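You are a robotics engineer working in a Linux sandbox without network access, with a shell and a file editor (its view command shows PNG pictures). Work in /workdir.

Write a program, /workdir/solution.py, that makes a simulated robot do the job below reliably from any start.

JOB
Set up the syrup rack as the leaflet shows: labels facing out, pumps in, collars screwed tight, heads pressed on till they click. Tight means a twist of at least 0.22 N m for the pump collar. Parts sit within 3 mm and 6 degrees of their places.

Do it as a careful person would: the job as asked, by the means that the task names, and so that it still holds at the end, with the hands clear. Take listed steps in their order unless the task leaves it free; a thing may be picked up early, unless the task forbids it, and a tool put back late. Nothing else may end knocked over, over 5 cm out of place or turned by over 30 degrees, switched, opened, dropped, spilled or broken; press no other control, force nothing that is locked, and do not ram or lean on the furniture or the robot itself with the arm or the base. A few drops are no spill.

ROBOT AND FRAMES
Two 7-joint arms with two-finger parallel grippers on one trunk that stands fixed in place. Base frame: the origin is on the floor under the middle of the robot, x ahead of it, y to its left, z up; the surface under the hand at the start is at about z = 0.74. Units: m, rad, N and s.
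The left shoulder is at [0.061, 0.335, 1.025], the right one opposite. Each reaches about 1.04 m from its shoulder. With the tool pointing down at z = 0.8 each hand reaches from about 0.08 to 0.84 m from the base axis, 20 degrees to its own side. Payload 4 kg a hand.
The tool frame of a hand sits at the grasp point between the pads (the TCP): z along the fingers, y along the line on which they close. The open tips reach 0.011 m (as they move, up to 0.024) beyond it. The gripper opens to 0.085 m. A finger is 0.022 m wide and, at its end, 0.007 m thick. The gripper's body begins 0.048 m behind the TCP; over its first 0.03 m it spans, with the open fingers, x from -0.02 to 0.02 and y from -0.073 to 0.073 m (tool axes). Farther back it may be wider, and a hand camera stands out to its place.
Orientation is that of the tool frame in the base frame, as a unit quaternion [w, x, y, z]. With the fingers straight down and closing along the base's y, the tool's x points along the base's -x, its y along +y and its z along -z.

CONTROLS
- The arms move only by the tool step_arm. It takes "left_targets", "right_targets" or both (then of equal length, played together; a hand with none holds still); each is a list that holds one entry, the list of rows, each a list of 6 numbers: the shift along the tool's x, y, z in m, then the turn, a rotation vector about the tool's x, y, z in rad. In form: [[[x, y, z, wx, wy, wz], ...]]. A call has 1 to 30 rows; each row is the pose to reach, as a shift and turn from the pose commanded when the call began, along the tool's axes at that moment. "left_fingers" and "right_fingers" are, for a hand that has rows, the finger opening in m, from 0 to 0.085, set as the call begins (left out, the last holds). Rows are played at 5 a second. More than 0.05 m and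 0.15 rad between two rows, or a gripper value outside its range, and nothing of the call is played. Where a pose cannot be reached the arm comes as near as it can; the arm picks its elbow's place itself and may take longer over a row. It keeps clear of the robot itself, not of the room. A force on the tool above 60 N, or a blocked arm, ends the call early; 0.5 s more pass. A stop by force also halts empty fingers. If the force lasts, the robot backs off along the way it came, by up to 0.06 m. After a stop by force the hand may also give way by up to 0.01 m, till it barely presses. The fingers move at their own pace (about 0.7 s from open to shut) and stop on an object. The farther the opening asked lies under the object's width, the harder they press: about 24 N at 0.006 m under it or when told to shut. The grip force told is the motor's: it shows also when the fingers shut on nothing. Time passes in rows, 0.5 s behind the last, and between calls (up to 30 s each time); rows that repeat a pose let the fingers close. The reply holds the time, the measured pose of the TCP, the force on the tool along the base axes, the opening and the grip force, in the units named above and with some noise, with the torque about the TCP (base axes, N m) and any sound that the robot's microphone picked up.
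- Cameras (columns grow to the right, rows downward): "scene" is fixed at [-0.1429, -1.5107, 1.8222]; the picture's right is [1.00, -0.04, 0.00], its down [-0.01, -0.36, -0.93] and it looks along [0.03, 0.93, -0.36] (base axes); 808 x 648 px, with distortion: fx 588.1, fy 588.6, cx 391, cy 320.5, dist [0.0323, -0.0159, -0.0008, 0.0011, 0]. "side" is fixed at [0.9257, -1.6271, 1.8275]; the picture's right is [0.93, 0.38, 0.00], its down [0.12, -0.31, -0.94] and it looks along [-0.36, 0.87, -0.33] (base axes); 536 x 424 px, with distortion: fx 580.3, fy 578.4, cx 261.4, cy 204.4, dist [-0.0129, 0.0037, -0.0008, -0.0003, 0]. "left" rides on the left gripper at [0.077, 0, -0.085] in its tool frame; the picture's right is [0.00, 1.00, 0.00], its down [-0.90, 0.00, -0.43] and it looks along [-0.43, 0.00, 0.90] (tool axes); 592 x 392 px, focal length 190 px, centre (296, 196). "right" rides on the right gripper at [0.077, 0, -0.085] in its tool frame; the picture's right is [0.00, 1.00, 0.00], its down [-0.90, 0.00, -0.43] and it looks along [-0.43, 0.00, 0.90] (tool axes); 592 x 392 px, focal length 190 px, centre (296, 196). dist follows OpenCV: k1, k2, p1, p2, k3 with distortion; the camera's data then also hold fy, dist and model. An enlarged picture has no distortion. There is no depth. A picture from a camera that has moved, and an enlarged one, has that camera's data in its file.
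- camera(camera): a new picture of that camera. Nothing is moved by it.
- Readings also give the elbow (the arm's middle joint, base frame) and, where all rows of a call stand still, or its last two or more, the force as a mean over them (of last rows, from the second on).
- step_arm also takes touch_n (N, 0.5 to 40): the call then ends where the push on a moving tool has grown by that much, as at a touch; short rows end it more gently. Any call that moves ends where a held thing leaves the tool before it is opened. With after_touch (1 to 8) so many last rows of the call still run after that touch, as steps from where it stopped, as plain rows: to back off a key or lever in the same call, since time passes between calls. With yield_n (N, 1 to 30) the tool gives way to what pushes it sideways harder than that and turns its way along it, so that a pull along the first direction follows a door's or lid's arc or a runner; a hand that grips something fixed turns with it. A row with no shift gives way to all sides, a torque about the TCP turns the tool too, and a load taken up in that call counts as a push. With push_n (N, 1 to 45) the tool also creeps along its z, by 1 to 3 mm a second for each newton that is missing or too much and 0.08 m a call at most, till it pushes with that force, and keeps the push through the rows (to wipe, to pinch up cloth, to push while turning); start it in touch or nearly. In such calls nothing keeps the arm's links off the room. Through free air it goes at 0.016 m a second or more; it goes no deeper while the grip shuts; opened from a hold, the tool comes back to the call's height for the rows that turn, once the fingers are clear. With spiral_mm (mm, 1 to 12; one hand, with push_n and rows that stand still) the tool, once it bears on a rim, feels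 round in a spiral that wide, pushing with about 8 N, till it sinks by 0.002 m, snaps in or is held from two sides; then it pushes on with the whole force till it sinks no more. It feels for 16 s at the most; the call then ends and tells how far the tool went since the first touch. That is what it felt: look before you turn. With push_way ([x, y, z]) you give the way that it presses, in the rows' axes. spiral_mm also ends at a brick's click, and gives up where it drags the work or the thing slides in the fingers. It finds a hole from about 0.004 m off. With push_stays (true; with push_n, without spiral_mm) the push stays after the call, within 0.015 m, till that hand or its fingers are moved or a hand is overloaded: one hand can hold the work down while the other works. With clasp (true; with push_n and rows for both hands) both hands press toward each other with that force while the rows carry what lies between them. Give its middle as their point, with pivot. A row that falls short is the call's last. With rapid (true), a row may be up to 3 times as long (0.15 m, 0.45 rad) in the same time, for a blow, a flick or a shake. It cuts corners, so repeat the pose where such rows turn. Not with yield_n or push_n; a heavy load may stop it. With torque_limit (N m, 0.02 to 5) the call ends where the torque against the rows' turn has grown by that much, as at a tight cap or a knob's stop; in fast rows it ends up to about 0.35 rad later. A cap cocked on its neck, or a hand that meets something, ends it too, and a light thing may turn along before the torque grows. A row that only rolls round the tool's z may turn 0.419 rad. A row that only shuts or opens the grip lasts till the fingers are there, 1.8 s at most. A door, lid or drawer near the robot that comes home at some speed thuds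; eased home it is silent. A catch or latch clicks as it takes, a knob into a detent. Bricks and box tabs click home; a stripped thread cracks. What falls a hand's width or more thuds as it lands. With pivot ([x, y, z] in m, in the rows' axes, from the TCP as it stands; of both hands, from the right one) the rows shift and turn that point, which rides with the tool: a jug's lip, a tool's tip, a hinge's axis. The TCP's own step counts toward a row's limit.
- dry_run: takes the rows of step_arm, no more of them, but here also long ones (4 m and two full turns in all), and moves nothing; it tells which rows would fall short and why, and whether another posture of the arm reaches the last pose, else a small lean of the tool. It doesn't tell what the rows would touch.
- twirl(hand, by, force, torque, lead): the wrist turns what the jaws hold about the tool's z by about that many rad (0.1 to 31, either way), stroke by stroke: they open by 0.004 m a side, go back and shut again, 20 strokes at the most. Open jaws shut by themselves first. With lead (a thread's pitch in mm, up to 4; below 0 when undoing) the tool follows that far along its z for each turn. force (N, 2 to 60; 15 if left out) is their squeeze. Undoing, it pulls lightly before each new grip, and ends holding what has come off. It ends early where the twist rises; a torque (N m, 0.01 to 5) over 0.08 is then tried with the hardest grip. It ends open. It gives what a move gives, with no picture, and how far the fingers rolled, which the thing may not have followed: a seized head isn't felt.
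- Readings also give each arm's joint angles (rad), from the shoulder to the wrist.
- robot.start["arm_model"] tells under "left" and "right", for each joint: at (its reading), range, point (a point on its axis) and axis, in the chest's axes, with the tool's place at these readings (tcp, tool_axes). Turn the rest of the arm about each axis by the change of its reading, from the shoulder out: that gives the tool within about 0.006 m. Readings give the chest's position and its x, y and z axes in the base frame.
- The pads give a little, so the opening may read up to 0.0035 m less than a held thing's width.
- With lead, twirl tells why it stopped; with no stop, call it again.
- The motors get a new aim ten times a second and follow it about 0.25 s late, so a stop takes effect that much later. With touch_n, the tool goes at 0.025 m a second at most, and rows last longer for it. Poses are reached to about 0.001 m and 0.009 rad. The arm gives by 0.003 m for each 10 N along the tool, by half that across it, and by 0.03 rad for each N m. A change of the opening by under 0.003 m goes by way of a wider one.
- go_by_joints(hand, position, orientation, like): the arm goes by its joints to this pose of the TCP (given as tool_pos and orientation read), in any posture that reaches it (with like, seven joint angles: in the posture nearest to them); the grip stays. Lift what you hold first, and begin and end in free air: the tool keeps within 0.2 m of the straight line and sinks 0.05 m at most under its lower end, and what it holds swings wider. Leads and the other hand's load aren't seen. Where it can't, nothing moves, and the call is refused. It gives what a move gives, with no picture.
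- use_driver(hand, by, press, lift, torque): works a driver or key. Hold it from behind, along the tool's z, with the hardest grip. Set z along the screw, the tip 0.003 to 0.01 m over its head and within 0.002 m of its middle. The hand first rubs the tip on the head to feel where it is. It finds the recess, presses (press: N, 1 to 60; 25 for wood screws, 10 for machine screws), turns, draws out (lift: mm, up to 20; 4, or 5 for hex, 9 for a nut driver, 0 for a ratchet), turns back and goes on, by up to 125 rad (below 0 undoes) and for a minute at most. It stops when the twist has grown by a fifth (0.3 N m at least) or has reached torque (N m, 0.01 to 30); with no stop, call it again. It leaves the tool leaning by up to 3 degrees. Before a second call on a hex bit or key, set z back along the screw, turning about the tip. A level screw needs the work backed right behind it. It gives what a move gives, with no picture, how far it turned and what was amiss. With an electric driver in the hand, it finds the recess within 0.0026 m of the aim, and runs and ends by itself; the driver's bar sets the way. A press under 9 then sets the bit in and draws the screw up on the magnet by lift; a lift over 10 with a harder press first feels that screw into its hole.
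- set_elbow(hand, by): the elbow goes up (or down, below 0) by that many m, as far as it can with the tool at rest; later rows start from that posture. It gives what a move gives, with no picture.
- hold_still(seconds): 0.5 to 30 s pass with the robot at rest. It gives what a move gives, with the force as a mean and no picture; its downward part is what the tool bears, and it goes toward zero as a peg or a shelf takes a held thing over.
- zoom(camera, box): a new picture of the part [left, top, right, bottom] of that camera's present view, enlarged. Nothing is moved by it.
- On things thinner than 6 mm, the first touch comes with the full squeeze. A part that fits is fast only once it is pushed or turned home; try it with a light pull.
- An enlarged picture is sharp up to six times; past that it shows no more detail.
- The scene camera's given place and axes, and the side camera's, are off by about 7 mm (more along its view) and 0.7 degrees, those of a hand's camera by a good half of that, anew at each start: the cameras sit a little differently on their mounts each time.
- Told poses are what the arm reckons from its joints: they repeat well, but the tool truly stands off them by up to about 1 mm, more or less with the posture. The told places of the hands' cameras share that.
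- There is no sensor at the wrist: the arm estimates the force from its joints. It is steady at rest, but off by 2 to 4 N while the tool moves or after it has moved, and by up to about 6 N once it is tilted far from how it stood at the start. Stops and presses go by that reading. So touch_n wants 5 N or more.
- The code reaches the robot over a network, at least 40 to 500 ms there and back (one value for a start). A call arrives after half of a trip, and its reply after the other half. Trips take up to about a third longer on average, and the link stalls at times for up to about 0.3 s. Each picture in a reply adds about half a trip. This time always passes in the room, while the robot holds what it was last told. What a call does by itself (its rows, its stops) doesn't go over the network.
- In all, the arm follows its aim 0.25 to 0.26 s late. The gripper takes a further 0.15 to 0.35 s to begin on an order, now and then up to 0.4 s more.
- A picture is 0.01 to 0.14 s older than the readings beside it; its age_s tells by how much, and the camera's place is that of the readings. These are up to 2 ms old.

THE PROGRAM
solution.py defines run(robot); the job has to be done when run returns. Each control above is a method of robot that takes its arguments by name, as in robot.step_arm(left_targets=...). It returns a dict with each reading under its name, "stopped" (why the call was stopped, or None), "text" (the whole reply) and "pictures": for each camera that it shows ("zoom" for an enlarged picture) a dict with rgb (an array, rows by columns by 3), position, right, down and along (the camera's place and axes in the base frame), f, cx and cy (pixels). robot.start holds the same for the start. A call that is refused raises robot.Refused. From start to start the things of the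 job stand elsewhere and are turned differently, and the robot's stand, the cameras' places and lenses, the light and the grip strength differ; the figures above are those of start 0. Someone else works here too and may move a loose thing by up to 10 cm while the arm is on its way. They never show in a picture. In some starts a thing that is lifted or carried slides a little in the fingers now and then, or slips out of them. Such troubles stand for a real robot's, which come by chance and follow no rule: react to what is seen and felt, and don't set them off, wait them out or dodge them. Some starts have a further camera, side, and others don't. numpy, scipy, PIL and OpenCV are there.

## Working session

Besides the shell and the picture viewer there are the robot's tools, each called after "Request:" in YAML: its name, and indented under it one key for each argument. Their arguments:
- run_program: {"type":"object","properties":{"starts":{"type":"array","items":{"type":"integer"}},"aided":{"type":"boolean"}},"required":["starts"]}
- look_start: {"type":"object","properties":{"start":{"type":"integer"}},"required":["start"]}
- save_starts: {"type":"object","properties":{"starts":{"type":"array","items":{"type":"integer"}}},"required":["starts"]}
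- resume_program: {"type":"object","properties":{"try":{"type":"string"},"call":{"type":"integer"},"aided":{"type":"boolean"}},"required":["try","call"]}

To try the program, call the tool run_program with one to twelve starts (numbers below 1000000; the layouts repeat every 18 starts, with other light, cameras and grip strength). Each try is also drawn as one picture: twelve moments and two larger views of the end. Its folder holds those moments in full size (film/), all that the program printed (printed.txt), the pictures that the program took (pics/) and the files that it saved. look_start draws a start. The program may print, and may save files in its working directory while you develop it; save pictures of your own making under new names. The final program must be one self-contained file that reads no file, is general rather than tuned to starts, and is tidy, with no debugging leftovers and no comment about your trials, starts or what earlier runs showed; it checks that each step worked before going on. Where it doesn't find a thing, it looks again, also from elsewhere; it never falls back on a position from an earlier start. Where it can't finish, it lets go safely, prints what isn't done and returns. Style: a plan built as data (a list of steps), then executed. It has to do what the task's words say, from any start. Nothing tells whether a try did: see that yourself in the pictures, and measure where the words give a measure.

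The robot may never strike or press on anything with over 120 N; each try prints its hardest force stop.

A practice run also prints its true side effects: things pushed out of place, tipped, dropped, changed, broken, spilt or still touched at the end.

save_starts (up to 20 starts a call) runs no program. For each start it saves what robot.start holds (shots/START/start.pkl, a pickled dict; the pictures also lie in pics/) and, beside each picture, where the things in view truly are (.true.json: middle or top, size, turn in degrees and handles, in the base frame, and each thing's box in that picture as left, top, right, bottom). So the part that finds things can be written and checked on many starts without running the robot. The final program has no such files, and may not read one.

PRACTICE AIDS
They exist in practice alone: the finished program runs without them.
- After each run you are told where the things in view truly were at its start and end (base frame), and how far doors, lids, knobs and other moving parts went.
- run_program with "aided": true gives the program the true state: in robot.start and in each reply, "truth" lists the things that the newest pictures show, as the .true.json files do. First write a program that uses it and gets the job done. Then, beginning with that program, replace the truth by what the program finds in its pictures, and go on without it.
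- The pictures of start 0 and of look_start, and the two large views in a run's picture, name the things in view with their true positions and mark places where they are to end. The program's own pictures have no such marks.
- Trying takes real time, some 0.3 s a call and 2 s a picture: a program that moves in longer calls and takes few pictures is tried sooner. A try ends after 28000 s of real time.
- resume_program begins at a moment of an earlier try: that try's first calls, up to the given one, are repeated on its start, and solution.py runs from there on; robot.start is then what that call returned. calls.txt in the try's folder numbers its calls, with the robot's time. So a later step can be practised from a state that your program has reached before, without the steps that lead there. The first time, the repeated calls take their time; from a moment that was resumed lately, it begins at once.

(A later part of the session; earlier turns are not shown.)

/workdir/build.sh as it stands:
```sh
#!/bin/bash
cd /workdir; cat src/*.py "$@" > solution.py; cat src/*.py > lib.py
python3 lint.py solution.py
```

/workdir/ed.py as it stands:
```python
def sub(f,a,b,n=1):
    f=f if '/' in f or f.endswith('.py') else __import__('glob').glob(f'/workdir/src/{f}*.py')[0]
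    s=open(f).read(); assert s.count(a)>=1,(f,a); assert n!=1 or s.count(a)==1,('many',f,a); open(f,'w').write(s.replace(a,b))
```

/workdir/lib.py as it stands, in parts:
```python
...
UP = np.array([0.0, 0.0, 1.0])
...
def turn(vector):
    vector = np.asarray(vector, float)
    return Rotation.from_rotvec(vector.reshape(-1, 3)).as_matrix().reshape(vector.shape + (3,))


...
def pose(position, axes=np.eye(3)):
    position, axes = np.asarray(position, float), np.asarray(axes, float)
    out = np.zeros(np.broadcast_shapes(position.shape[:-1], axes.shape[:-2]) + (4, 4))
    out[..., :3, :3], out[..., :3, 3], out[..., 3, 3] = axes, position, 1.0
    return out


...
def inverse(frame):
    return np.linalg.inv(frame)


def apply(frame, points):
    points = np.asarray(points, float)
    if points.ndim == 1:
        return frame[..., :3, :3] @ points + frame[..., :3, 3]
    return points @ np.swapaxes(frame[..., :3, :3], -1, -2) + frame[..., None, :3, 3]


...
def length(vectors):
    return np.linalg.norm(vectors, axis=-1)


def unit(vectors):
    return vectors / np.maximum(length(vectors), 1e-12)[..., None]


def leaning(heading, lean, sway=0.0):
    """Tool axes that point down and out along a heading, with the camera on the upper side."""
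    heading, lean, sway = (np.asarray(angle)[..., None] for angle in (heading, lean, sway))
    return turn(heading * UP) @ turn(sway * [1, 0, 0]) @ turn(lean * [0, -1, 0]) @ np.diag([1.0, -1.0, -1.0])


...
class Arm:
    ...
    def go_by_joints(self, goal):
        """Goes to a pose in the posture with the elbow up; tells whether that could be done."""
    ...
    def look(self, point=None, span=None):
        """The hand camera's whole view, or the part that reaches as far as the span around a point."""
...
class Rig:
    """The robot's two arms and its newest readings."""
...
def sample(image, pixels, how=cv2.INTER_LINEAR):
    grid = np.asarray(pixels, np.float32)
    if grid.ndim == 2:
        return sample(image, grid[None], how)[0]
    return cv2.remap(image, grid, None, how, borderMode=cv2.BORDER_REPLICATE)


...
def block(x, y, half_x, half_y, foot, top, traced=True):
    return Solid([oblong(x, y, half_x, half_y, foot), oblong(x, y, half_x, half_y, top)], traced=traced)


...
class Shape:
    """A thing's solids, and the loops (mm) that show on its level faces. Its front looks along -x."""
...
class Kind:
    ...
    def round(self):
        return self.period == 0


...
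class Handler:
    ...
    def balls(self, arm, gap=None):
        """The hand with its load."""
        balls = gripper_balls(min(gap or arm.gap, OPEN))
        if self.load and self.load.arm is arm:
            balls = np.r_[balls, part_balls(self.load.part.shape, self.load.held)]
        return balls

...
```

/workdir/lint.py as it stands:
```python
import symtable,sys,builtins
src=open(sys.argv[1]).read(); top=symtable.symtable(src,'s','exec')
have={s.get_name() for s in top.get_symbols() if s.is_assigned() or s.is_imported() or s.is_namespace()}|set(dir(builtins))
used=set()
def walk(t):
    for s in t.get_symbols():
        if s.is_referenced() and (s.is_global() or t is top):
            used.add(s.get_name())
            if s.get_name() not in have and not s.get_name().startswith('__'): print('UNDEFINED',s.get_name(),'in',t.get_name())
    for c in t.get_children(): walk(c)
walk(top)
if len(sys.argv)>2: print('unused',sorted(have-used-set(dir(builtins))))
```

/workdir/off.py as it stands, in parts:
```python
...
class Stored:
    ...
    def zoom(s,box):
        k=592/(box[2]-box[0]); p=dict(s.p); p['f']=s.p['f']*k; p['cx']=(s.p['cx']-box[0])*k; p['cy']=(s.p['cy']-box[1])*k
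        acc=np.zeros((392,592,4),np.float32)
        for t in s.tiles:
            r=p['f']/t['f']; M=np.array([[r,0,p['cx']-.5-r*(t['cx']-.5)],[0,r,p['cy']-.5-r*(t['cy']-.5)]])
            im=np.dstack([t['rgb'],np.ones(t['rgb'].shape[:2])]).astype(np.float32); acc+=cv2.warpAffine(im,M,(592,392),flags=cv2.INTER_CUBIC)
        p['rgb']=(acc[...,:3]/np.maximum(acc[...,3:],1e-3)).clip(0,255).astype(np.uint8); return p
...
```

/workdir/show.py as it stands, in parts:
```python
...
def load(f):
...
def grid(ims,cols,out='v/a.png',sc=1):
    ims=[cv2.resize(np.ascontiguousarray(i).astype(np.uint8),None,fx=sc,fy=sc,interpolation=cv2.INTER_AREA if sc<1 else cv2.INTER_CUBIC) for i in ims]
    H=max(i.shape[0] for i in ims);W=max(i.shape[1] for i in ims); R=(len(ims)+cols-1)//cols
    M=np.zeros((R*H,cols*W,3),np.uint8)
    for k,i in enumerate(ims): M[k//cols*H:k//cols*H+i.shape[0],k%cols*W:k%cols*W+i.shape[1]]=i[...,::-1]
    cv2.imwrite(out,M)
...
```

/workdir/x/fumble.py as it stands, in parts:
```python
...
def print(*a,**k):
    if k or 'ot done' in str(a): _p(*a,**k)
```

View /workdir/runs/021_start63/film.png

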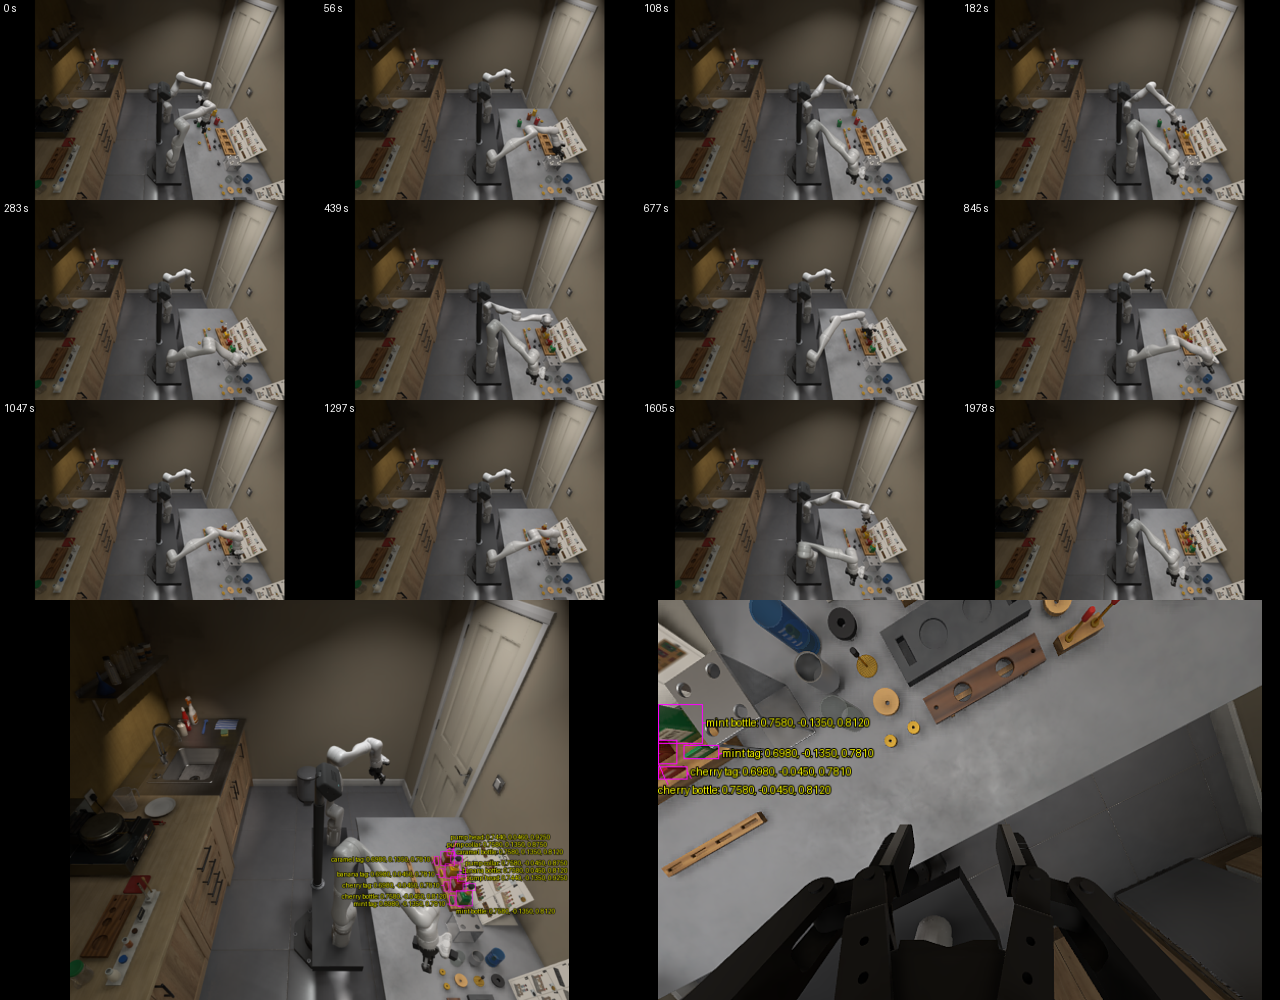

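```bash
cd /workdir; python3 - <<'EOF'
from lib import *
import pickle,show,glob
ims=[]
for s in sorted(glob.glob('shots/*'))[:18]:
    st=pickle.load(open(s+'/start.pkl','rb'))
    for c in ('scene','side'):
        if c not in st['pictures']: continue
        p=st['pictures'][c]
        for h in('left','right'):
            T=pose(st[h+'_tool_pos'],Rotation.from_quat(np.roll(st[h+'_orientation'],-1)).as_matrix())
            A=np.stack([p['right'],p['down'],p['along']],1); pr=lambda P:(lambda l:np.array([p['cx'],p['cy']])+p['f']*l[...,:2]/l[...,2:])((apply(T,P)-p['position'])@A)
            d=apply(inverse(T),np.array(p['position'])); sc=p['f']/length(d); side=abs(unit(d)[1])
            u=pr([0,0,-.11]); r=int(.16*sc)
            x,y=u.astype(int); im=np.array(p['rgb'])[max(y-r,0):y+r,max(x-r,0):x+r]
            if im.shape[:2]==(2*r,2*r): ims.append((sc*side**2,cv2.resize(im,(400,400),interpolation=cv2.INTER_CUBIC)))
ims.sort(key=lambda a:-a[0]); print([round(a[0]) for a in ims[:6]])
show.grid([a[1] for a in ims[:3]],3,sc=1)
EOF
```

```text
[451, 412, 373, 349, 344, 339]
```

View /workdir/v/a.png

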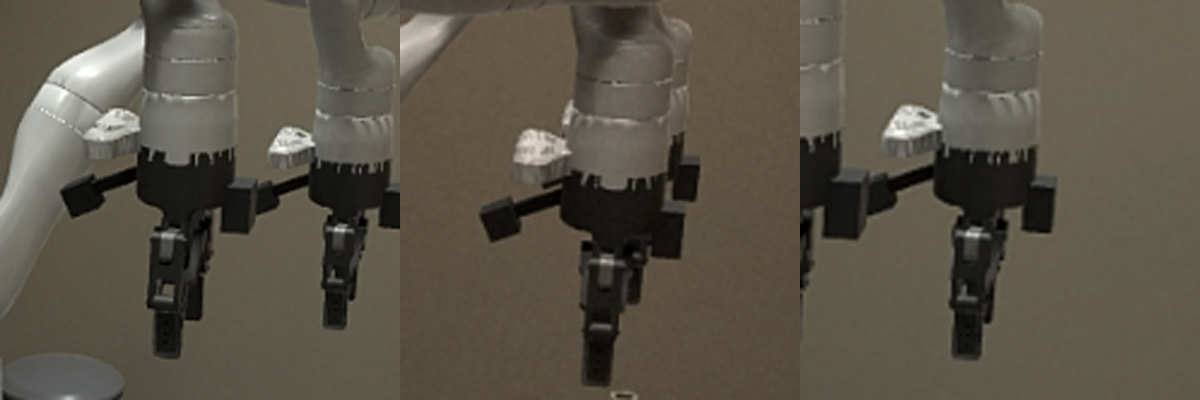

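```bash
cd /workdir; cat > x/e7.py <<'EOF'
import pickle
def run(robot):
    rig=Rig(robot); a=rig.arms[1]; p=robot.start['pictures']['scene']; A=np.stack([p['right'],p['down'],p['along']],1); out=[]
    for h in (0,90):
        P=np.array([.5,-.4,1.05]); look=unit(P+UP*.1-p['position']); R=turn(unit(np.cross(UP,look))*np.arcsin(-look[2]))@leaning(np.radians(h)+np.arctan2(look[1],look[0])-np.pi/2,0.)
        a.go_by_joints(pose(P,R))
        l=(apply(a.tool,[0,0,-.09])-p['position'])@A; u=np.array([p['cx'],p['cy']])+p['f']*l[:2]/l[2]
        z=robot.zoom(camera='scene',box=np.r_[u-[68,55],u+[68,55]].astype(int).tolist())['pictures']['zoom']; out.append((z,a.tool))
    pickle.dump(out,open('hand.pkl','wb'))
    raise SystemError('measuring only')
EOF
./build.sh x/e7.py
```

```text
(no output)
```

Request:
run_program:
  starts: [0]
  aided: true

```text
start 0: the program crashed; ended at 14 s after 4 calls; force stops 0; side effects: none; picture: runs/022_start0/film.png
truly, at the start (base frame, m): caramel bottle middle [0.713, 0.585, 0.806], turned -175.0 degrees; pump stem middle [0.66, -0.115, 0.83], turned -90.0 degrees; caramel tag middle [0.535, 0.141, 0.763], turned -90.0 degrees; banana bottle middle [0.859, 0.468, 0.806], turned 149.0 degrees; pump stem middle [0.66, -0.175, 0.83], turned -90.0 degrees; banana tag middle [0.535, 0.297, 0.763], turned -90.0 degrees; cherry bottle middle [0.398, 0.319, 0.806], turned -97.0 degrees; pump stem middle [0.73, -0.115, 0.83], turned -90.0 degrees; cherry tag middle [0.535, 0.063, 0.763], turned -90.0 degrees; mint bottle middle [0.488, 0.454, 0.806], turned 166.0 degrees; pump stem middle [0.73, -0.175, 0.83], turned -90.0 degrees; mint tag middle [0.535, 0.219, 0.763], turned -90.0 degrees; pump collar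 middle [0.837, 0.39, 0.749], turned -109.0 degrees; pump head middle [0.652, 0.389, 0.752], turned 173.0 degrees; pump collar middle [0.715, 0.483, 0.749], turned 175.0 degrees; pump head middle [0.588, 0.281, 0.752], turned -160.0 degrees
truly, at the end (base frame, m): caramel bottle middle [0.713, 0.585, 0.806], turned -175.0 degrees; pump stem middle [0.66, -0.115, 0.83], turned -90.0 degrees; caramel tag middle [0.535, 0.141, 0.763], turned -90.0 degrees; banana bottle middle [0.859, 0.468, 0.806], turned 149.0 degrees; pump stem middle [0.66, -0.175, 0.83], turned -90.0 degrees; banana tag middle [0.535, 0.297, 0.763], turned -90.0 degrees; cherry bottle middle [0.398, 0.319, 0.806], turned -97.0 degrees; pump stem middle [0.73, -0.115, 0.83], turned -90.0 degrees; cherry tag middle [0.535, 0.063, 0.763], turned -90.0 degrees; mint bottle middle [0.488, 0.454, 0.806], turned 166.0 degrees; pump stem middle [0.73, -0.175, 0.83], turned -90.0 degrees; mint tag middle [0.535, 0.219, 0.763], turned -90.0 degrees; pump collar middle [0.837, 0.39, 0.749], turned -109.0 degrees; pump head middle [0.652, 0.389, 0.752], turned 173.0 degrees; pump collar middle [0.715, 0.483, 0.749], turned 175.0 degrees; pump head middle [0.588, 0.281, 0.752], turned -160.0 degrees
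Traceback (most recent call last):
  File "solution.py", line 2180, in run
    raise SystemError('measuring only')
SystemError: measuring only
```

```bash
cd /workdir; cat > hv.py <<'EOF'
from lib import *
import pickle,show
ims=[]
for k,(p,T) in enumerate(pickle.load(open('runs/022_start0/hand.pkl','rb'))):
    A=np.stack([p['right'],p['down'],p['along']],1); pr=lambda P:(lambda l:np.array([p['cx'],p['cy']])+p['f']*l[...,:2]/l[...,2:])((apply(T,P)-p['position'])@A)
    u,z=np.meshgrid(np.arange(-.12,.12,.0004),np.arange(-.21,.04,.0004)); P=np.stack([u,0*u,z] if k==0 else [0*u-.05,u,z],-1)
    im=sample(np.float32(p['rgb']),pr(P.reshape(-1,3)).reshape(*u.shape,2)); im=(255*(im/160).clip(0,1)**.6).astype(np.uint8).copy()
    for g in np.arange(-.1,.11,.02): cv2.line(im,(int((g+.12)/.0004),0),(int((g+.12)/.0004),12),(255,0,0))
    ims.append(im)
show.grid(ims,2,sc=1)
EOF
python3 hv.py
```

```text
(no output)
```

View /workdir/v/a.png

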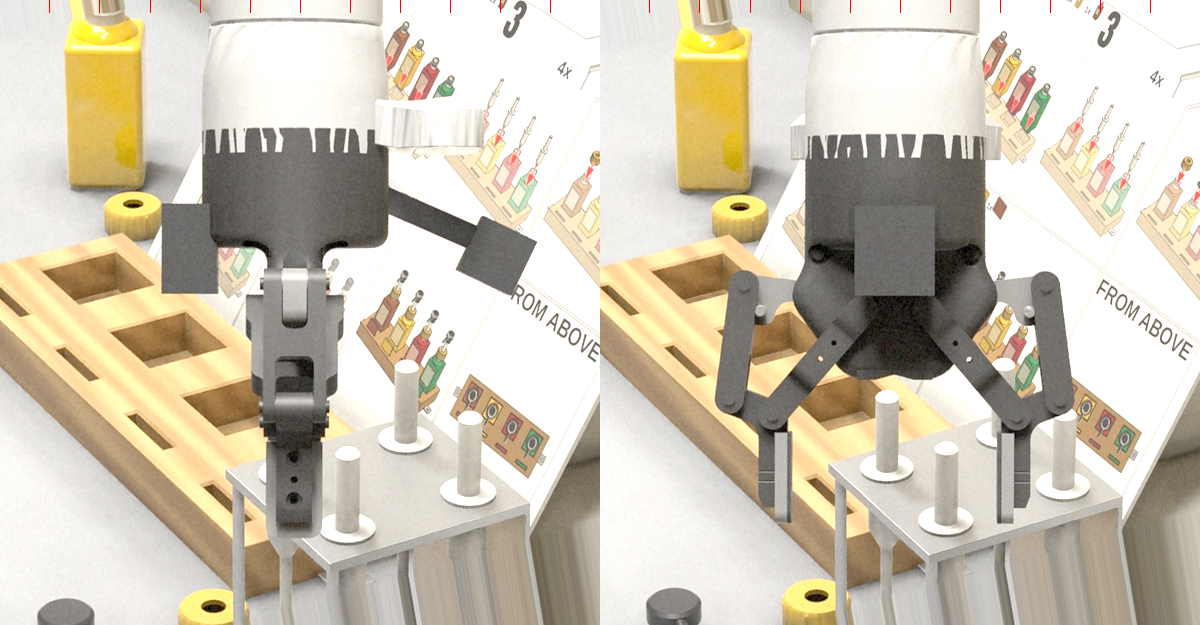

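```bash
cd /workdir; cat > t.py <<'EOF'
from ed import sub
sub('30','''    return np.concatenate([finger, finger * [1, -1, 1, 1], palm, wrist, camera])''','''    socket = [[-0.045, y, -0.0885, 0.0095] for y in (-0.009, 0, 0.009)] + [[-0.039, 0, -0.105, 0.018]]
    return np.concatenate([finger, finger * [1, -1, 1, 1], palm, wrist, camera, socket])''')
sub('30','balls[(balls[:, 0] < 0.03) &','balls[(abs(balls[:, 0]) < 0.03) &')
sub('35','RACK = Shape([block(-18, 0, 58.6, 180, 0, 30, traced=False)],','RACK = Shape([block(-18, 0, 58.6, 180, 0, 30, traced=False), block(-18, 0, 10, 199, 0, 3, traced=False)],')
EOF
python3 t.py
cat > sb.sh <<'EOF'
#!/bin/bash
# sb.sh run pattern before after [nth]
grep -n "$2" runs/$1/log.txt | sed -n "${5:-1}p" | cut -d: -f1 | while read n; do sed -n "$((n-$3)),$((n+$4))p" runs/$1/log.txt | sed -E 's/ q\[[^]]*\]//; s/t=([0-9]+)[^ ]* step/t\1/; s/stopped in row/@/; s/\((right|left) hand\)://; s/-?0\.0([],])/0\1/g; s/, /,/g' | cut -c1-${W:-150}; echo; done
EOF
chmod +x sb.sh; ./sb.sh 021_start69 "SETBACK stopped" 6 8; ./sb.sh 021_start66 "does not go in" 48 0 | grep -v zoom | head -24;  ./sb.sh 021_start65 "was not gripped" 9 8; ./sb.sh 021_start62 "is askew" 4 8
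```

```text
812 t1469 R=12 Rfingers=0.0465 | [0.7079,-0.0911,0.9547] F[0.7,-1.0,-1.1] T[0.25,-0.09,-0.07] g0.046/0.1
813 t1471 touch_n=12 R=8 | [0.7086,-0.091,0.8993] F[0,-1.0,0.1] T[0,0.05,0.01] g0.046/0.0
814 t1472 R=1 Rfingers=0.0465 | [0.7087,-0.091,0.9001] F[0.7,-0.4,-0.4] T[-0.02,0.16,0.04] g0.046/0.0
815 t1473 rapid=True R=1 | [0.7083,-0.0925,0.9] F[1.1,-0.8,-0.6] T[0.11,0.22,0.03] g0.046/0.0
816 t1475 R=1 Rfingers=0.0 | [0.7081,-0.0924,0.9003] F[-0.6,-0.9,-0.6] T[0.07,-0.04,-0.11] g0.0374/20.5
817 t1479 R=17 | [0.6994,-0.0773,0.9118] F[-3.6,0.8,-0.8] T[-0.6,-0.04,-0.23] g0.0113/20.3 @ 16  the held thing left the tool; the commanded pose is n
    SETBACK @ 16  the held thing left the tool; the commanded pose is now the measured one
818 t1480 R=1 Rfingers=0.0193 | [0.7006,-0.077,0.9115] F[0.2,2.1,0] T[-0.37,0.15,-0.23] g0.0187/0.0
819 t1482 R=3 | [0.7006,-0.0779,0.966] F[-1.1,0.9,-3.4] T[-0.31,-0.31,-0.12] g0.0191/0.0
820 t1486 R=17 Rfingers=0.0465 | [0.7089,-0.0913,0.9536] F[0.4,-0.7,-1.5] T[0,0.01,-0.01] g0.0472/0.1
821 t1489 touch_n=12 R=8 | [0.709,-0.091,0.9003] F[0.5,-1.1,-0.3] T[0.05,0.04,0.05] g0.0472/0.1
822 t1489 R=1 Rfingers=0.0465 | [0.7091,-0.091,0.9009] F[0,-1.5,-0.7] T[0.14,-0.06,-0.01] g0.0472/0.1
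823 t1490 rapid=True R=1 | [0.7081,-0.0915,0.8998] F[0.9,-1.3,-0.8] T[0.18,0.1,0.06] g0.0472/0.1
824 t1492 R=1 Rfingers=0.0 | [0.7075,-0.0916,0.901] F[0.2,-0.8,0.6] T[0.19,0.08,-0.1] g0.0374/21.0
825 t1496 R=17 | [0.6999,-0.0765,0.9117] F[-3.8,0.3,-0.2] T[-0.34,-0.25,-0.12] g0.0113/20.8 @ 17  the held thing left the tool; the commanded pose is 

176 t222 L=2 | [0.6041,-0.2073,0.9394] F[3.2,1.0,-1.8] T[-0.21,0.34,-0.07] g0.0228/0.0
177 t224 touch_n=12 L=5 | [0.6036,-0.2074,0.9095] F[2.1,1.5,-1.9] T[-0.11,0.12,-0.1] g0.0228/0.1
178 t225 L=1 Lfingers=0.0 | [0.6036,-0.2077,0.91] F[0.8,-0.2,-1.6] T[-0.11,0.01,0.06] g0.0119/36.4
    remeasure True stem 0.99 [0.8,0,0,0,0,0]
180 t228 L=9 | [0.6038,-0.2073,1.0461] F[3.5,0.1,-1.9] T[0.04,0.47,-0.08] g0.0119/36.1
181 t230 L=9 | [0.6609,0.0459,1.0545] F[2.7,0.9,-2.2] T[-0.15,0.22,-0.23] g0.0119/35.9
    measure_load None stem 0.23 [-0.2,0,0.3,-0.2,-0.2,0] stem 0.90 [1.2,-1.0,-10.4,-0.6,-0.7,0] stem 0.90 [0,-0.1,-0.8,-0.1,-0.1,0]
    remeasure True bottle 0.97 [-0.5,0.1,0,0,0,-0.4]
184 t231 L=1 | [0.6609,0.046,1.066] F[3.2,1.1,-1.4] T[-0.08,0.44,-0.28] g0.0119/35.6
185 t232 L=4 | [0.7008,0.0118,1.0638] F[2.8,1.1,-2.2] T[-0.12,0.36,-0.14] g0.0119/35.7
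186 t233 L=2 | [0.7008,0.0135,1.0643] F[2.8,0.2,-2.7] T[-0.05,0.32,-0.21] g0.0119/36.2
187 t234 L=2 | [0.7012,0.0122,1.0638] F[2.1,0.6,-2.0] T[-0.03,0.27,-0.24] g0.0119/35.6
188 t240 touch_n=8 L=20 | [0.7011,0.012,0.9261] F[2.3,-0.8,-1.2] T[0,0.14,-0.14] g0.0119/35.7
189 t243 L=8 | [0.7004,0.0127,1.0663] F[2.3,-0.5,-3.1] T[0.11,0.05,0.02] g0.0119/35.7
190 t244 L=3 | [0.6506,0.0544,1.0661] F[2.9,-0.5,-2.0] T[0.01,0.1,-0.06] g0.0119/35.6
    measure_load None stem 0.89 [-0.1,0.2,0.1,0,0,0]
    remeasure True bottle 0.91 [-0.3,0.1,0,0,0,0]
193 t246 L=5 | [0.7004,0.0127,1.063] F[2.2,0.6,-0.9] T[0.03,0.22,-0.09] g0.0119/35.6
194 t247 L=2 | [0.7005,0.0126,1.0645] F[2.2,-0.1,0] T[0.09,0.22,0.03] g0.0119/36.2
195 t253 touch_n=8 L=21 | [0.7003,0.0123,0.9263] F[3.1,-0.1,-1.9] T[0.05,0.28,-0.18] g0.0119/35.8
196 t255 L=8 | [0.6999,0.0127,1.0665] F[2.4,-0.1,-2.5] T[0.11,0.12,-0.06] g0.0119/35.8
197 t256 L=2 | [0.6984,0.0131,1.0634] F[2.6,-0.4,-1.0] T[0.21,0.2,-0.12] g0.0119/35.7
198 t257 L=2 | [0.698,0.0129,1.0641] F[3.0,-0.8,-2.6] T[0.12,0.21,-0.15] g0.0119/35.9
199 t258 L=2 | [0.6977,0.0129,1.064] F[3.3,-0.9,-2.9] T[-0.03,0.22,-0.09] g0.0119/35.5
    STEP 15 head of the mint syrup call 558
    LEG head l cost 3.6 lean 30 take -157 put 20 
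559 t1055 L=19 Lfingers=0.041 | [0.3844,0.146,0.8186] F[0.1,0.3,0.5] T[0,0.09,-0.2] g0.0412/0.1
560 zoom left 3.3
    remeasure True head 0.97 [0.2,0.7,0,0,0,0.3]
561 camera left 1.0
562 t1057 L=2 | [0.3863,0.1456,0.7989] F[-1.2,-0.2,0.3] T[-0.02,-0.22,0.09] g0.0412/0.2
563 t1059 touch_n=12 L=5 | [0.3866,0.1451,0.7688] F[-0.1,-0.7,-0.3] T[0.14,-0.02,-0.1] g0.0412/0.0
564 t1061 L=1 Lfingers=0.0 | [0.3866,0.1451,0.7689] F[0,-0.6,-1.0] T[0.11,0.05,-0.07] g0.0/24.9
    SETBACK the head was not gripped
565 t1065 L=18 Lfingers=0.085 | [0.321,0.1423,1.0783] F[-2.3,1.3,-3.9] T[-0.13,-0.44,-0.19] g0.0853/0.1
566 camera left 1.0
    EXAMINE head None [0.29  0.123 0.755]
567 t=1073.7/2217/29 go_b hand=left position=[0.36,0.57,1.1] orientation=[-0.037,0.958,0.2446,0.1448] like=[0,0,0,1.8,0,0.9,0] | [0.3602,0.5705,1.1004
568 t1076 L=11 Lfingers=0.085 | [0.344,0.142,0.96] F[-0.6,3.5,-0.4] T[-0.38,0.01,-0.16] g0.0853/0.0
569 zoom left 5.1
570 t1079 L=6 Lfingers=0.085 | [0.339,0.3425,0.9594] F[-1.6,0,0.6] T[-0.02,-0.15,-0.2] g0.0853/0.0
571 zoom left 4.8

735 t1237 R=11 | [0.3616,-0.5709,1.0962] F[-0.5,0.7,-0.9] T[-0.16,0.17,0.05] g0.0407/0.2
736 t1241 L=19 Lfingers=0.055 | [0.4715,-0.1598,0.8392] F[-1.9,0.4,-3.0] T[0.08,-0.32,-0.06] g0.0552/0.0
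737 zoom left 3.2
    remeasure True tag 0.54 [-3.9,1.2,0,0,0,0] tag 0.54 [0,0,0,0,0,0] tag 0.54 [0,0,0,0,0,0]
    SETBACK the tag is askew
    LEG car.tag r cost 7.7 lean 43 take -180 put -0 
738 t1246 L=19 | [0.3596,0.5704,1.1013] F[-0.8,0.7,-0.8] T[-0.07,-0.15,-0.22] g0.0552/0.1
739 t1252 R=28 Rfingers=0.055 | [0.4812,-0.1595,0.8376] F[-1.5,-1.5,0] T[0.08,-0.18,-0.08] g0.0547/0.0
740 zoom right 3.3
    remeasure True tag 0.93 [0.4,-1.0,0,0,0,-0.1]
741 camera right 1.0
742 t1254 R=2 | [0.4846,-0.1591,0.8165] F[-0.7,0.5,0.7] T[-0.2,-0.17,0.03] g0.0547/0.1
743 t1255 touch_n=12 R=5 | [0.4842,-0.1596,0.7863] F[-1.2,-2.2,0.2] T[0.08,-0.14,-0.05] g0.0547/0.1
```

```bash
cd /workdir && ls && wc -l src/*.py && cat build.sh dbg.sh fk.sh && cat src/80_job.py
```

```text
all.txt
ba.py
base.py
box.py
box2.py
build.sh
col.py
dbg.sh
dump.py
ed.py
ev.py
fake.py
fall.py
ff.py
fk.sh
g0.py
g1.py
grip.pkl
hv.py
iktest.py
lab.npy
lab.py
lg.sh
lib.py
libx.py
lint.py
mkst.py
mont.py
moved.py
o1.txt
o2.txt
off.py
pics
plot.py
ra.py
rm.py
ro.py
rt.py
runs
rv.py
rx.py
ry.py
sb.sh
sh2.py
shots
show.py
slides.py
solution.py
src
src_ctx3
src_ctx5
src_ctx6
st
start0
states.txt
summ.py
t.py
t1.py
top0.py
tt.py
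tt2.py
tw.py
v
x
    96 src/00_head.py
   200 src/10_arm.py
   137 src/20_vision.py
   213 src/30_shapes.py
   117 src/35_parts.py
   140 src/40_find.py
   118 src/45_fallen.py
   116 src/50_plan.py
   237 src/55_legs.py
   186 src/60_scene.py
   349 src/70_hands.py
   262 src/80_job.py
  2171 total
#!/bin/bash
cd /workdir; cat src/*.py "$@" > solution.py; cat src/*.py > lib.py
python3 lint.py solution.py
#!/bin/bash
# dbg.sh STOP [resume state file] [extra files]
cd /workdir; echo "STOP=${1:-99}; RESUME=$([ -n "$2" ] && echo "'/workdir/$2'" || echo None)" > x/cfg.py
shift; shift; ./build.sh x/cfg.py x/dbg.py x/state.py x/spyrun.py "$@"
#!/bin/bash
python3 fake.py st/0[0-7].pkl > o1.txt 2>&1 & python3 fake.py st/0[89].pkl st/1*.pkl > o2.txt 2>&1; wait; cat o1.txt o2.txt | grep -v "^   J[lr]\|bottle . cost 1" | sed -E 's/([0-9]\.[0-9]{3})[0-9]/\1/g; s/ 0.740 / /g; s/ t0.0//g' | cut -c1-130


# ---------------------------------------------------------------------------- the job

FLAVOURS = ("caramel", "banana", "cherry", "mint")      # as the leaflet shows them, from the left
THREAD_PITCH, THREAD_TURNS, TIGHT = 0.003, 2.05, 0.22
SNAP_TRAVEL = 0.005
STEP_TIME, JOB_TIME = 600, 2400     # no new attempts after so many seconds
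NUDGES = pose(np.r_[np.zeros((1, 3)), ring(0.0022, 0, 4)[[2, 0, 1, 3]]])
WIGGLES = [upright(0, 0, 0, yaw) for yaw in (0.0, 0.045, -0.045)]


@dataclass(frozen=True)
class Step:
    """One part to be brought to its seat: an offset in the rack, or in the part of that pocket it goes onto."""
    part: str
    pocket: int
    onto: str
    offset: tuple
    flavour: str = None
    finish: str = None

    def __str__(self):
        return f"{self.part} of the {FLAVOURS[self.pocket]} syrup"


PLAN = [
    *(Step("bottle", i, "rack", (0, y, POCKET_FLOOR), FLAVOURS[i]) for i, y in enumerate(POCKET_YS)),
    *(Step("stem", i, "bottle", (0, 0, NECK_TOP)) for i in range(PART_COUNT)),
    *(Step("collar", i, "stem", (0, 0, -0.0065), finish="screw_tight") for i in range(PART_COUNT)),
    *(Step("head", i, "stem", (0, 0, STEM_TOP - 0.005), finish="press_home") for i in range(PART_COUNT)),
    *(Step("tag", i, "rack", (SLOT_X, y, SLOT_FLOOR), FLAVOURS[i]) for i, y in enumerate(POCKET_YS)),
]


class Fitter(Handler):
    """Carries out the steps of the plan."""

    def base(self, step):
        return self.scene.fixtures.get("rack") if step.onto == "rack" else self.scene.seated.get((step.onto, step.pocket))

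    def seat(self, step):
        base = self.base(step)
        under = base.frame if base else self.seat(next(s for s in PLAN if (s.part, s.pocket) == (step.onto, step.pocket)))
        return pose(apply(under, step.offset), self.scene.fixtures["rack"].frame[:3, :3])

    @contextmanager
    def attempt(self, step):
        try:
            yield
        except Setback as setback:
            print(f"{step}: {setback}")
            self.recover()

    def make_room(self, step):
        """Moves out beforehand any part for the step that the bottles in the rack would shut in."""
        kind, scene = KINDS[step.part], self.scene
        later = [*scene.fixtures.values(), *scene.zones, *(Thing(BOTTLE, self.seat(s)) for s in PLAN if s.part == "bottle")]
        for _ in range(6):
            with self.attempt(step):
                self.find_missing()
                shut_in = [part for part in scene.loose(kind) if all(
                    holding_costs(arm, kind, part.frame, *grasps(kind, part.posture, cramped), later).min() == np.inf
                    for cramped in (False, True) for arm in self.rig.arms)]
                leg = self.choose_leg(shut_in, self.seat(step), direct=False)
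                if leg is None:
                    return
                getattr(self, leg.act)(leg)

    def carry_out(self, step):
        """Tells whether the step got done."""
        kind, scene = KINDS[step.part], self.scene
        if not self.base(step) or (step.part, step.pocket) in scene.seated:
            return False
        self.deadline = self.rig.clock + np.clip(JOB_TIME - self.rig.clock, 30, STEP_TIME)
        for _ in range(16):
            if self.overdue:
                break
            with self.attempt(step):
                if (step.part, step.pocket) not in scene.seated:
                    self.find_missing()
                    if not scene.loose(kind, step.flavour):
                        scene.sought[kind] = PART_COUNT
                        self.search(lambda: scene.loose(kind, step.flavour))
                    leg = self.choose_leg(scene.loose(kind, step.flavour), self.seat(step))
                    if leg is None:
                        break
                    if leg.act != "seat":
                        getattr(self, leg.act)(leg)
                        continue
                    self.take(leg)
                    self.insert(step, leg)
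                if step.finish:
                    getattr(self, step.finish)(leg.arm, leg.part)
                in_place = self.confirm(leg.arm, leg.part)
                if in_place or step.finish:
                    return in_place
                self.lose(leg.part, "does not sit in its place")
        return False

    def choose_leg(self, parts, seat, direct=True):
        """The next move of one of the parts toward the seat, fallen ones first; None if none can be got at."""
        for part in parts:
            if part.shape is BOTTLE and part.posture == STANDING:
                self.find_label(part)
        best = None
        for worst_posture in (0.8, 0.1) if parts else ():
            for arm in self.rig.arms:
                if posture_cost(arm.joints) > worst_posture:
                    self.untangle(arm)
            legs = filter(None, [next_leg(self.rig.arms, part, seat, self.scene, direct) for part in parts])
            best = min(legs, key=lambda leg: leg.cost - 15 * (leg.part.posture != STANDING), default=None)
            if best and best.cost < 9:
                break
        return best

    def drawn_back(self, tool, mouth, margin):
        """The tool pose drawn back, as far as there is room, until the load leaves the mouth of its seat in view."""
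        eye, ahead = apply(tool, CAMERA[:3, 3]), unit(tool[:3, 0] * [1, 1, 0])
        rays = apply(tool @ self.load.held, self.load.part.shape.corners) - eye
        hidden = eye + rays * (mouth[2] - eye[2]) / rays[:, 2:]
        tools = shifted(tool, -ahead * np.linspace(0, ((hidden - mouth) @ ahead).max() + margin, 8)[:, None])
        room = clearance(tools, self.balls(self.load.arm), self.obstacles())
        return tools[np.cumprod(room >= min(room[0], 0.004)).sum() - 1]

    def insert(self, step, leg):
        """Sights the seat with the part in hand, and lowers the part onto it."""
        arm, part, kind, base = leg.arm, leg.part, leg.part.kind, self.base(step)
        spin, above = inverse(self.seat(step)) @ leg.target, UP * (kind.depth + ABOVE_SEAT)
        span, spread = (0.13, ON_TABLE * [1, 1, 1, 1, 1, 0.2]) if base.shape is RACK else (0.035, ON_TABLE * 0.8)
        for attempt in range(3):
            mouth = apply(base.frame, [*step.offset[:2], base.shape.corners[:, 2].max()])
            over = shifted(self.seat(step) @ spin @ inverse(self.load.held), above)
            self.travel(arm, self.drawn_back(over, mouth, 0.018 + 0.015 * attempt))
            self.measure_load(0.012 if attempt else 0.04)
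            if not self.remeasure(arm, base, mouth, span, spread):
                continue
            for nudge in NUDGES[:1] if attempt != 1 else WIGGLES if part.shape is BOTTLE else NUDGES:
                goal = self.seat(step) @ nudge @ spin @ inverse(self.load.held)
                if arm.tool[2, 3] < goal[2, 3] + above[2] - 0.004:
                    arm.go(shifted(arm.aim, UP * (goal[2, 3] + above[2] - arm.tool[2, 3])), speed=0.4)
                stop = arm.settle(shifted(goal, above - UP * 0.002))
                self.check_load()
                unless_stopped(stop)
                short = self.lower(goal)
                on_rim = abs(short - kind.depth) < 0.0035 and attempt < 2 and not step.finish
                if -0.004 < short < SLIDE and not on_rim:
                    part.frame = self.seat(step) @ spin
                    self.scene.seated[step.part, step.pocket], self.load = part, None
                    return
                arm.go(shifted(goal, above), speed=0.4)
                self.check_load()
        raise Setback(f"the {kind.name} does not go in")

    def confirm(self, arm, part):
        """Lets go and tells, as seen from the front, whether the part sits in its place with any label facing out."""
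        expected, front = part.frame, -self.scene.fixtures["rack"].frame[:3, 0]
        self.let_go(arm, opening(part.kind))
        over, play = arm.aim, np.radians(3 if part.shape is TAG else 5.5)
        for back in {BOTTLE: (0.12, 0.07, 0.16, 0.0), TAG: (0.05, 0.09, 0.07)}.get(part.shape, (0.05, 0.09, 0.0)):
            stops = self.way_to(arm, shifted(over, front * back))
            if stops:
                arm.go(*stops, rest=1)
            there = self.remeasure(arm, part, part.grip, 0.05, ON_TABLE * 0.8)
            off = inverse(expected) @ part.frame
            if there and length(off[:3, 3]) < 0.003 and abs(yaw_of(off)) < play and (
                    part.shape is not BOTTLE or self.scene.label_in_front(arm, part) is not False):
                return True
            part.frame = expected
        return False

    def screw_tight(self, arm, collar):
        """Turns a collar down stroke by stroke, swinging the leaning hand about its axis, until it holds the twist."""
        kind, things = collar.kind, self.scene.obstacles(collar)
        seat, lean = pose(collar.position), lean_of(arm.aim)
        low, high = HEADINGS[list(sweep(access(arm, seat @ grasp(kind, HEADINGS, lean), opening(kind), things, 0)))]
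        loose, turned = kind.width + 0.009, 0.0

        def swing(to, row, screwing=False):
            begin = np.arctan2(arm.aim[1, 0], arm.aim[0, 0])
            headings = np.linspace(begin, to, int(abs(to - begin) / row) + 2)[1:]
            turns = np.minimum((turned + screwing * (begin - headings)) / (2 * np.pi), THREAD_TURNS)
            return list(shifted(seat @ grasp(kind, headings, lean), -UP * THREAD_PITCH * turns[:, None])), begin - to

        def reach_back(to):
            arm.set_fingers(loose)
            unless_stopped(arm.play(swing(to, 2.8 * ROW_TURN)[0], rapid=True))

        def twist_along(headings):
            readings = []
            for heading in headings:
                rows = swing(heading, ROW_TURN)[0]
                unless_stopped(arm.play(rows + rows[-1:] * 3))
                readings.append((arm.reading("torque")[2], arm.gap))
            return np.transpose(readings)

        def twist_held():
            """The twist at which the pads slide over the ribs, against the same swing with open fingers."""
            headings = (low + high) / 2 + np.radians(np.arange(20, -21, -4.5))
            reach_back(headings[0] + 0.1)
            idle = np.interp(range(len(headings)), range(0, len(headings), 3), twist_along(headings[::3])[0])
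            unless_stopped(arm.play(swing(headings[0], ROW_TURN)[0]))
            arm.set_fingers(0.0)
            twists, gaps = twist_along(headings[1:])
            return np.convolve(twists - idle[1:], [0.5, 0.5], "valid").max() if np.ptp(gaps) > 0.0005 else 0.0

        if length(arm.aim[:3, 3] - collar.grip) > 0.04:
            around = swing(high, np.pi)[0][-1]
            self.travel(arm, shifted(around, UP * HOVER), loose)
            arm.feel_down(around, 12)
        while turned < 2 * np.pi * (THREAD_TURNS + 1.5):
            reach_back(high)
            arm.set_fingers(0.0)
            gap, (rows, stroke) = arm.gap, swing(low, ROW_TURN, screwing=True)
            unless_stopped(arm.play(rows))
            turned += stroke
            slid = abs(arm.gap - gap) > 0.0003 and turned > 2 * np.pi
            if (slid or turned > 2 * np.pi * THREAD_TURNS) and twist_held() >= TIGHT:
                collar.frame = shifted(collar.frame, -UP * THREAD_PITCH * THREAD_TURNS)
                return
        raise Setback("the collar does not come tight")

    def push_down(self, arm, force):
        """Presses down with that force; tells whether something clicked."""
        self.rig.sounds.clear()
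        arm.play([arm.aim] * 8, push_n=force, push_way=(-arm.aim[2, :3]).tolist())
        return any(word in sound for sound in self.rig.sounds for word in ("snap", "click"))

    def press_home(self, arm, head):
        """Presses a head on till it clicks: first in the grip, then with the shut fingers on its top."""
        clicked = any("snap" in sound for sound in self.rig.sounds[-2:])
        if not clicked and abs(arm.gap - head.kind.width) < 0.003:
            clicked = self.push_down(arm, 21)
        if not clicked:
            axes = arm.aim[:3, :3]
            self.let_go(arm, opening(head.kind))
            arm.set_fingers(0.0)
            on_top = pose(apply(head.frame, UP * 0.024) - axes @ [-0.011, 0, finger_tip(0.0)], axes)
            unless_stopped(arm.settle(shifted(on_top, UP * 0.006)))
            arm.go(shifted(arm.aim, -UP * 0.014), speed=0.1, touch_n=8)
            clicked = self.push_down(arm, 26) or self.push_down(arm, 36)
            clicked = clicked or arm.tool[2, 3] < on_top[2, 3] - 0.7 * SNAP_TRAVEL
            arm.go(shifted(on_top, UP * 0.008), speed=0.4)
        if not clicked:
            raise Setback("the head does not click")
        head.frame = shifted(head.frame, -UP * SNAP_TRAVEL)


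def run(robot):
    fitter = Fitter(robot)
    fitter.get_bearings()
    for step in PLAN:
        if step.finish and step.pocket == 0 and "rack" in fitter.scene.fixtures:
            fitter.make_room(step)
    undone = []
    for _, steps in groupby(PLAN, key=lambda step: step.part):
        put_off = [step for step in steps if not fitter.carry_out(step)]
        undone += [step for step in put_off if not fitter.carry_out(step)]
    for arm in fitter.rig.arms:
        with suppress(Setback):
            fitter.park(arm)
    print("Not done: " + ", ".join(map(str, undone)) if undone else "The rack is set up.")
```

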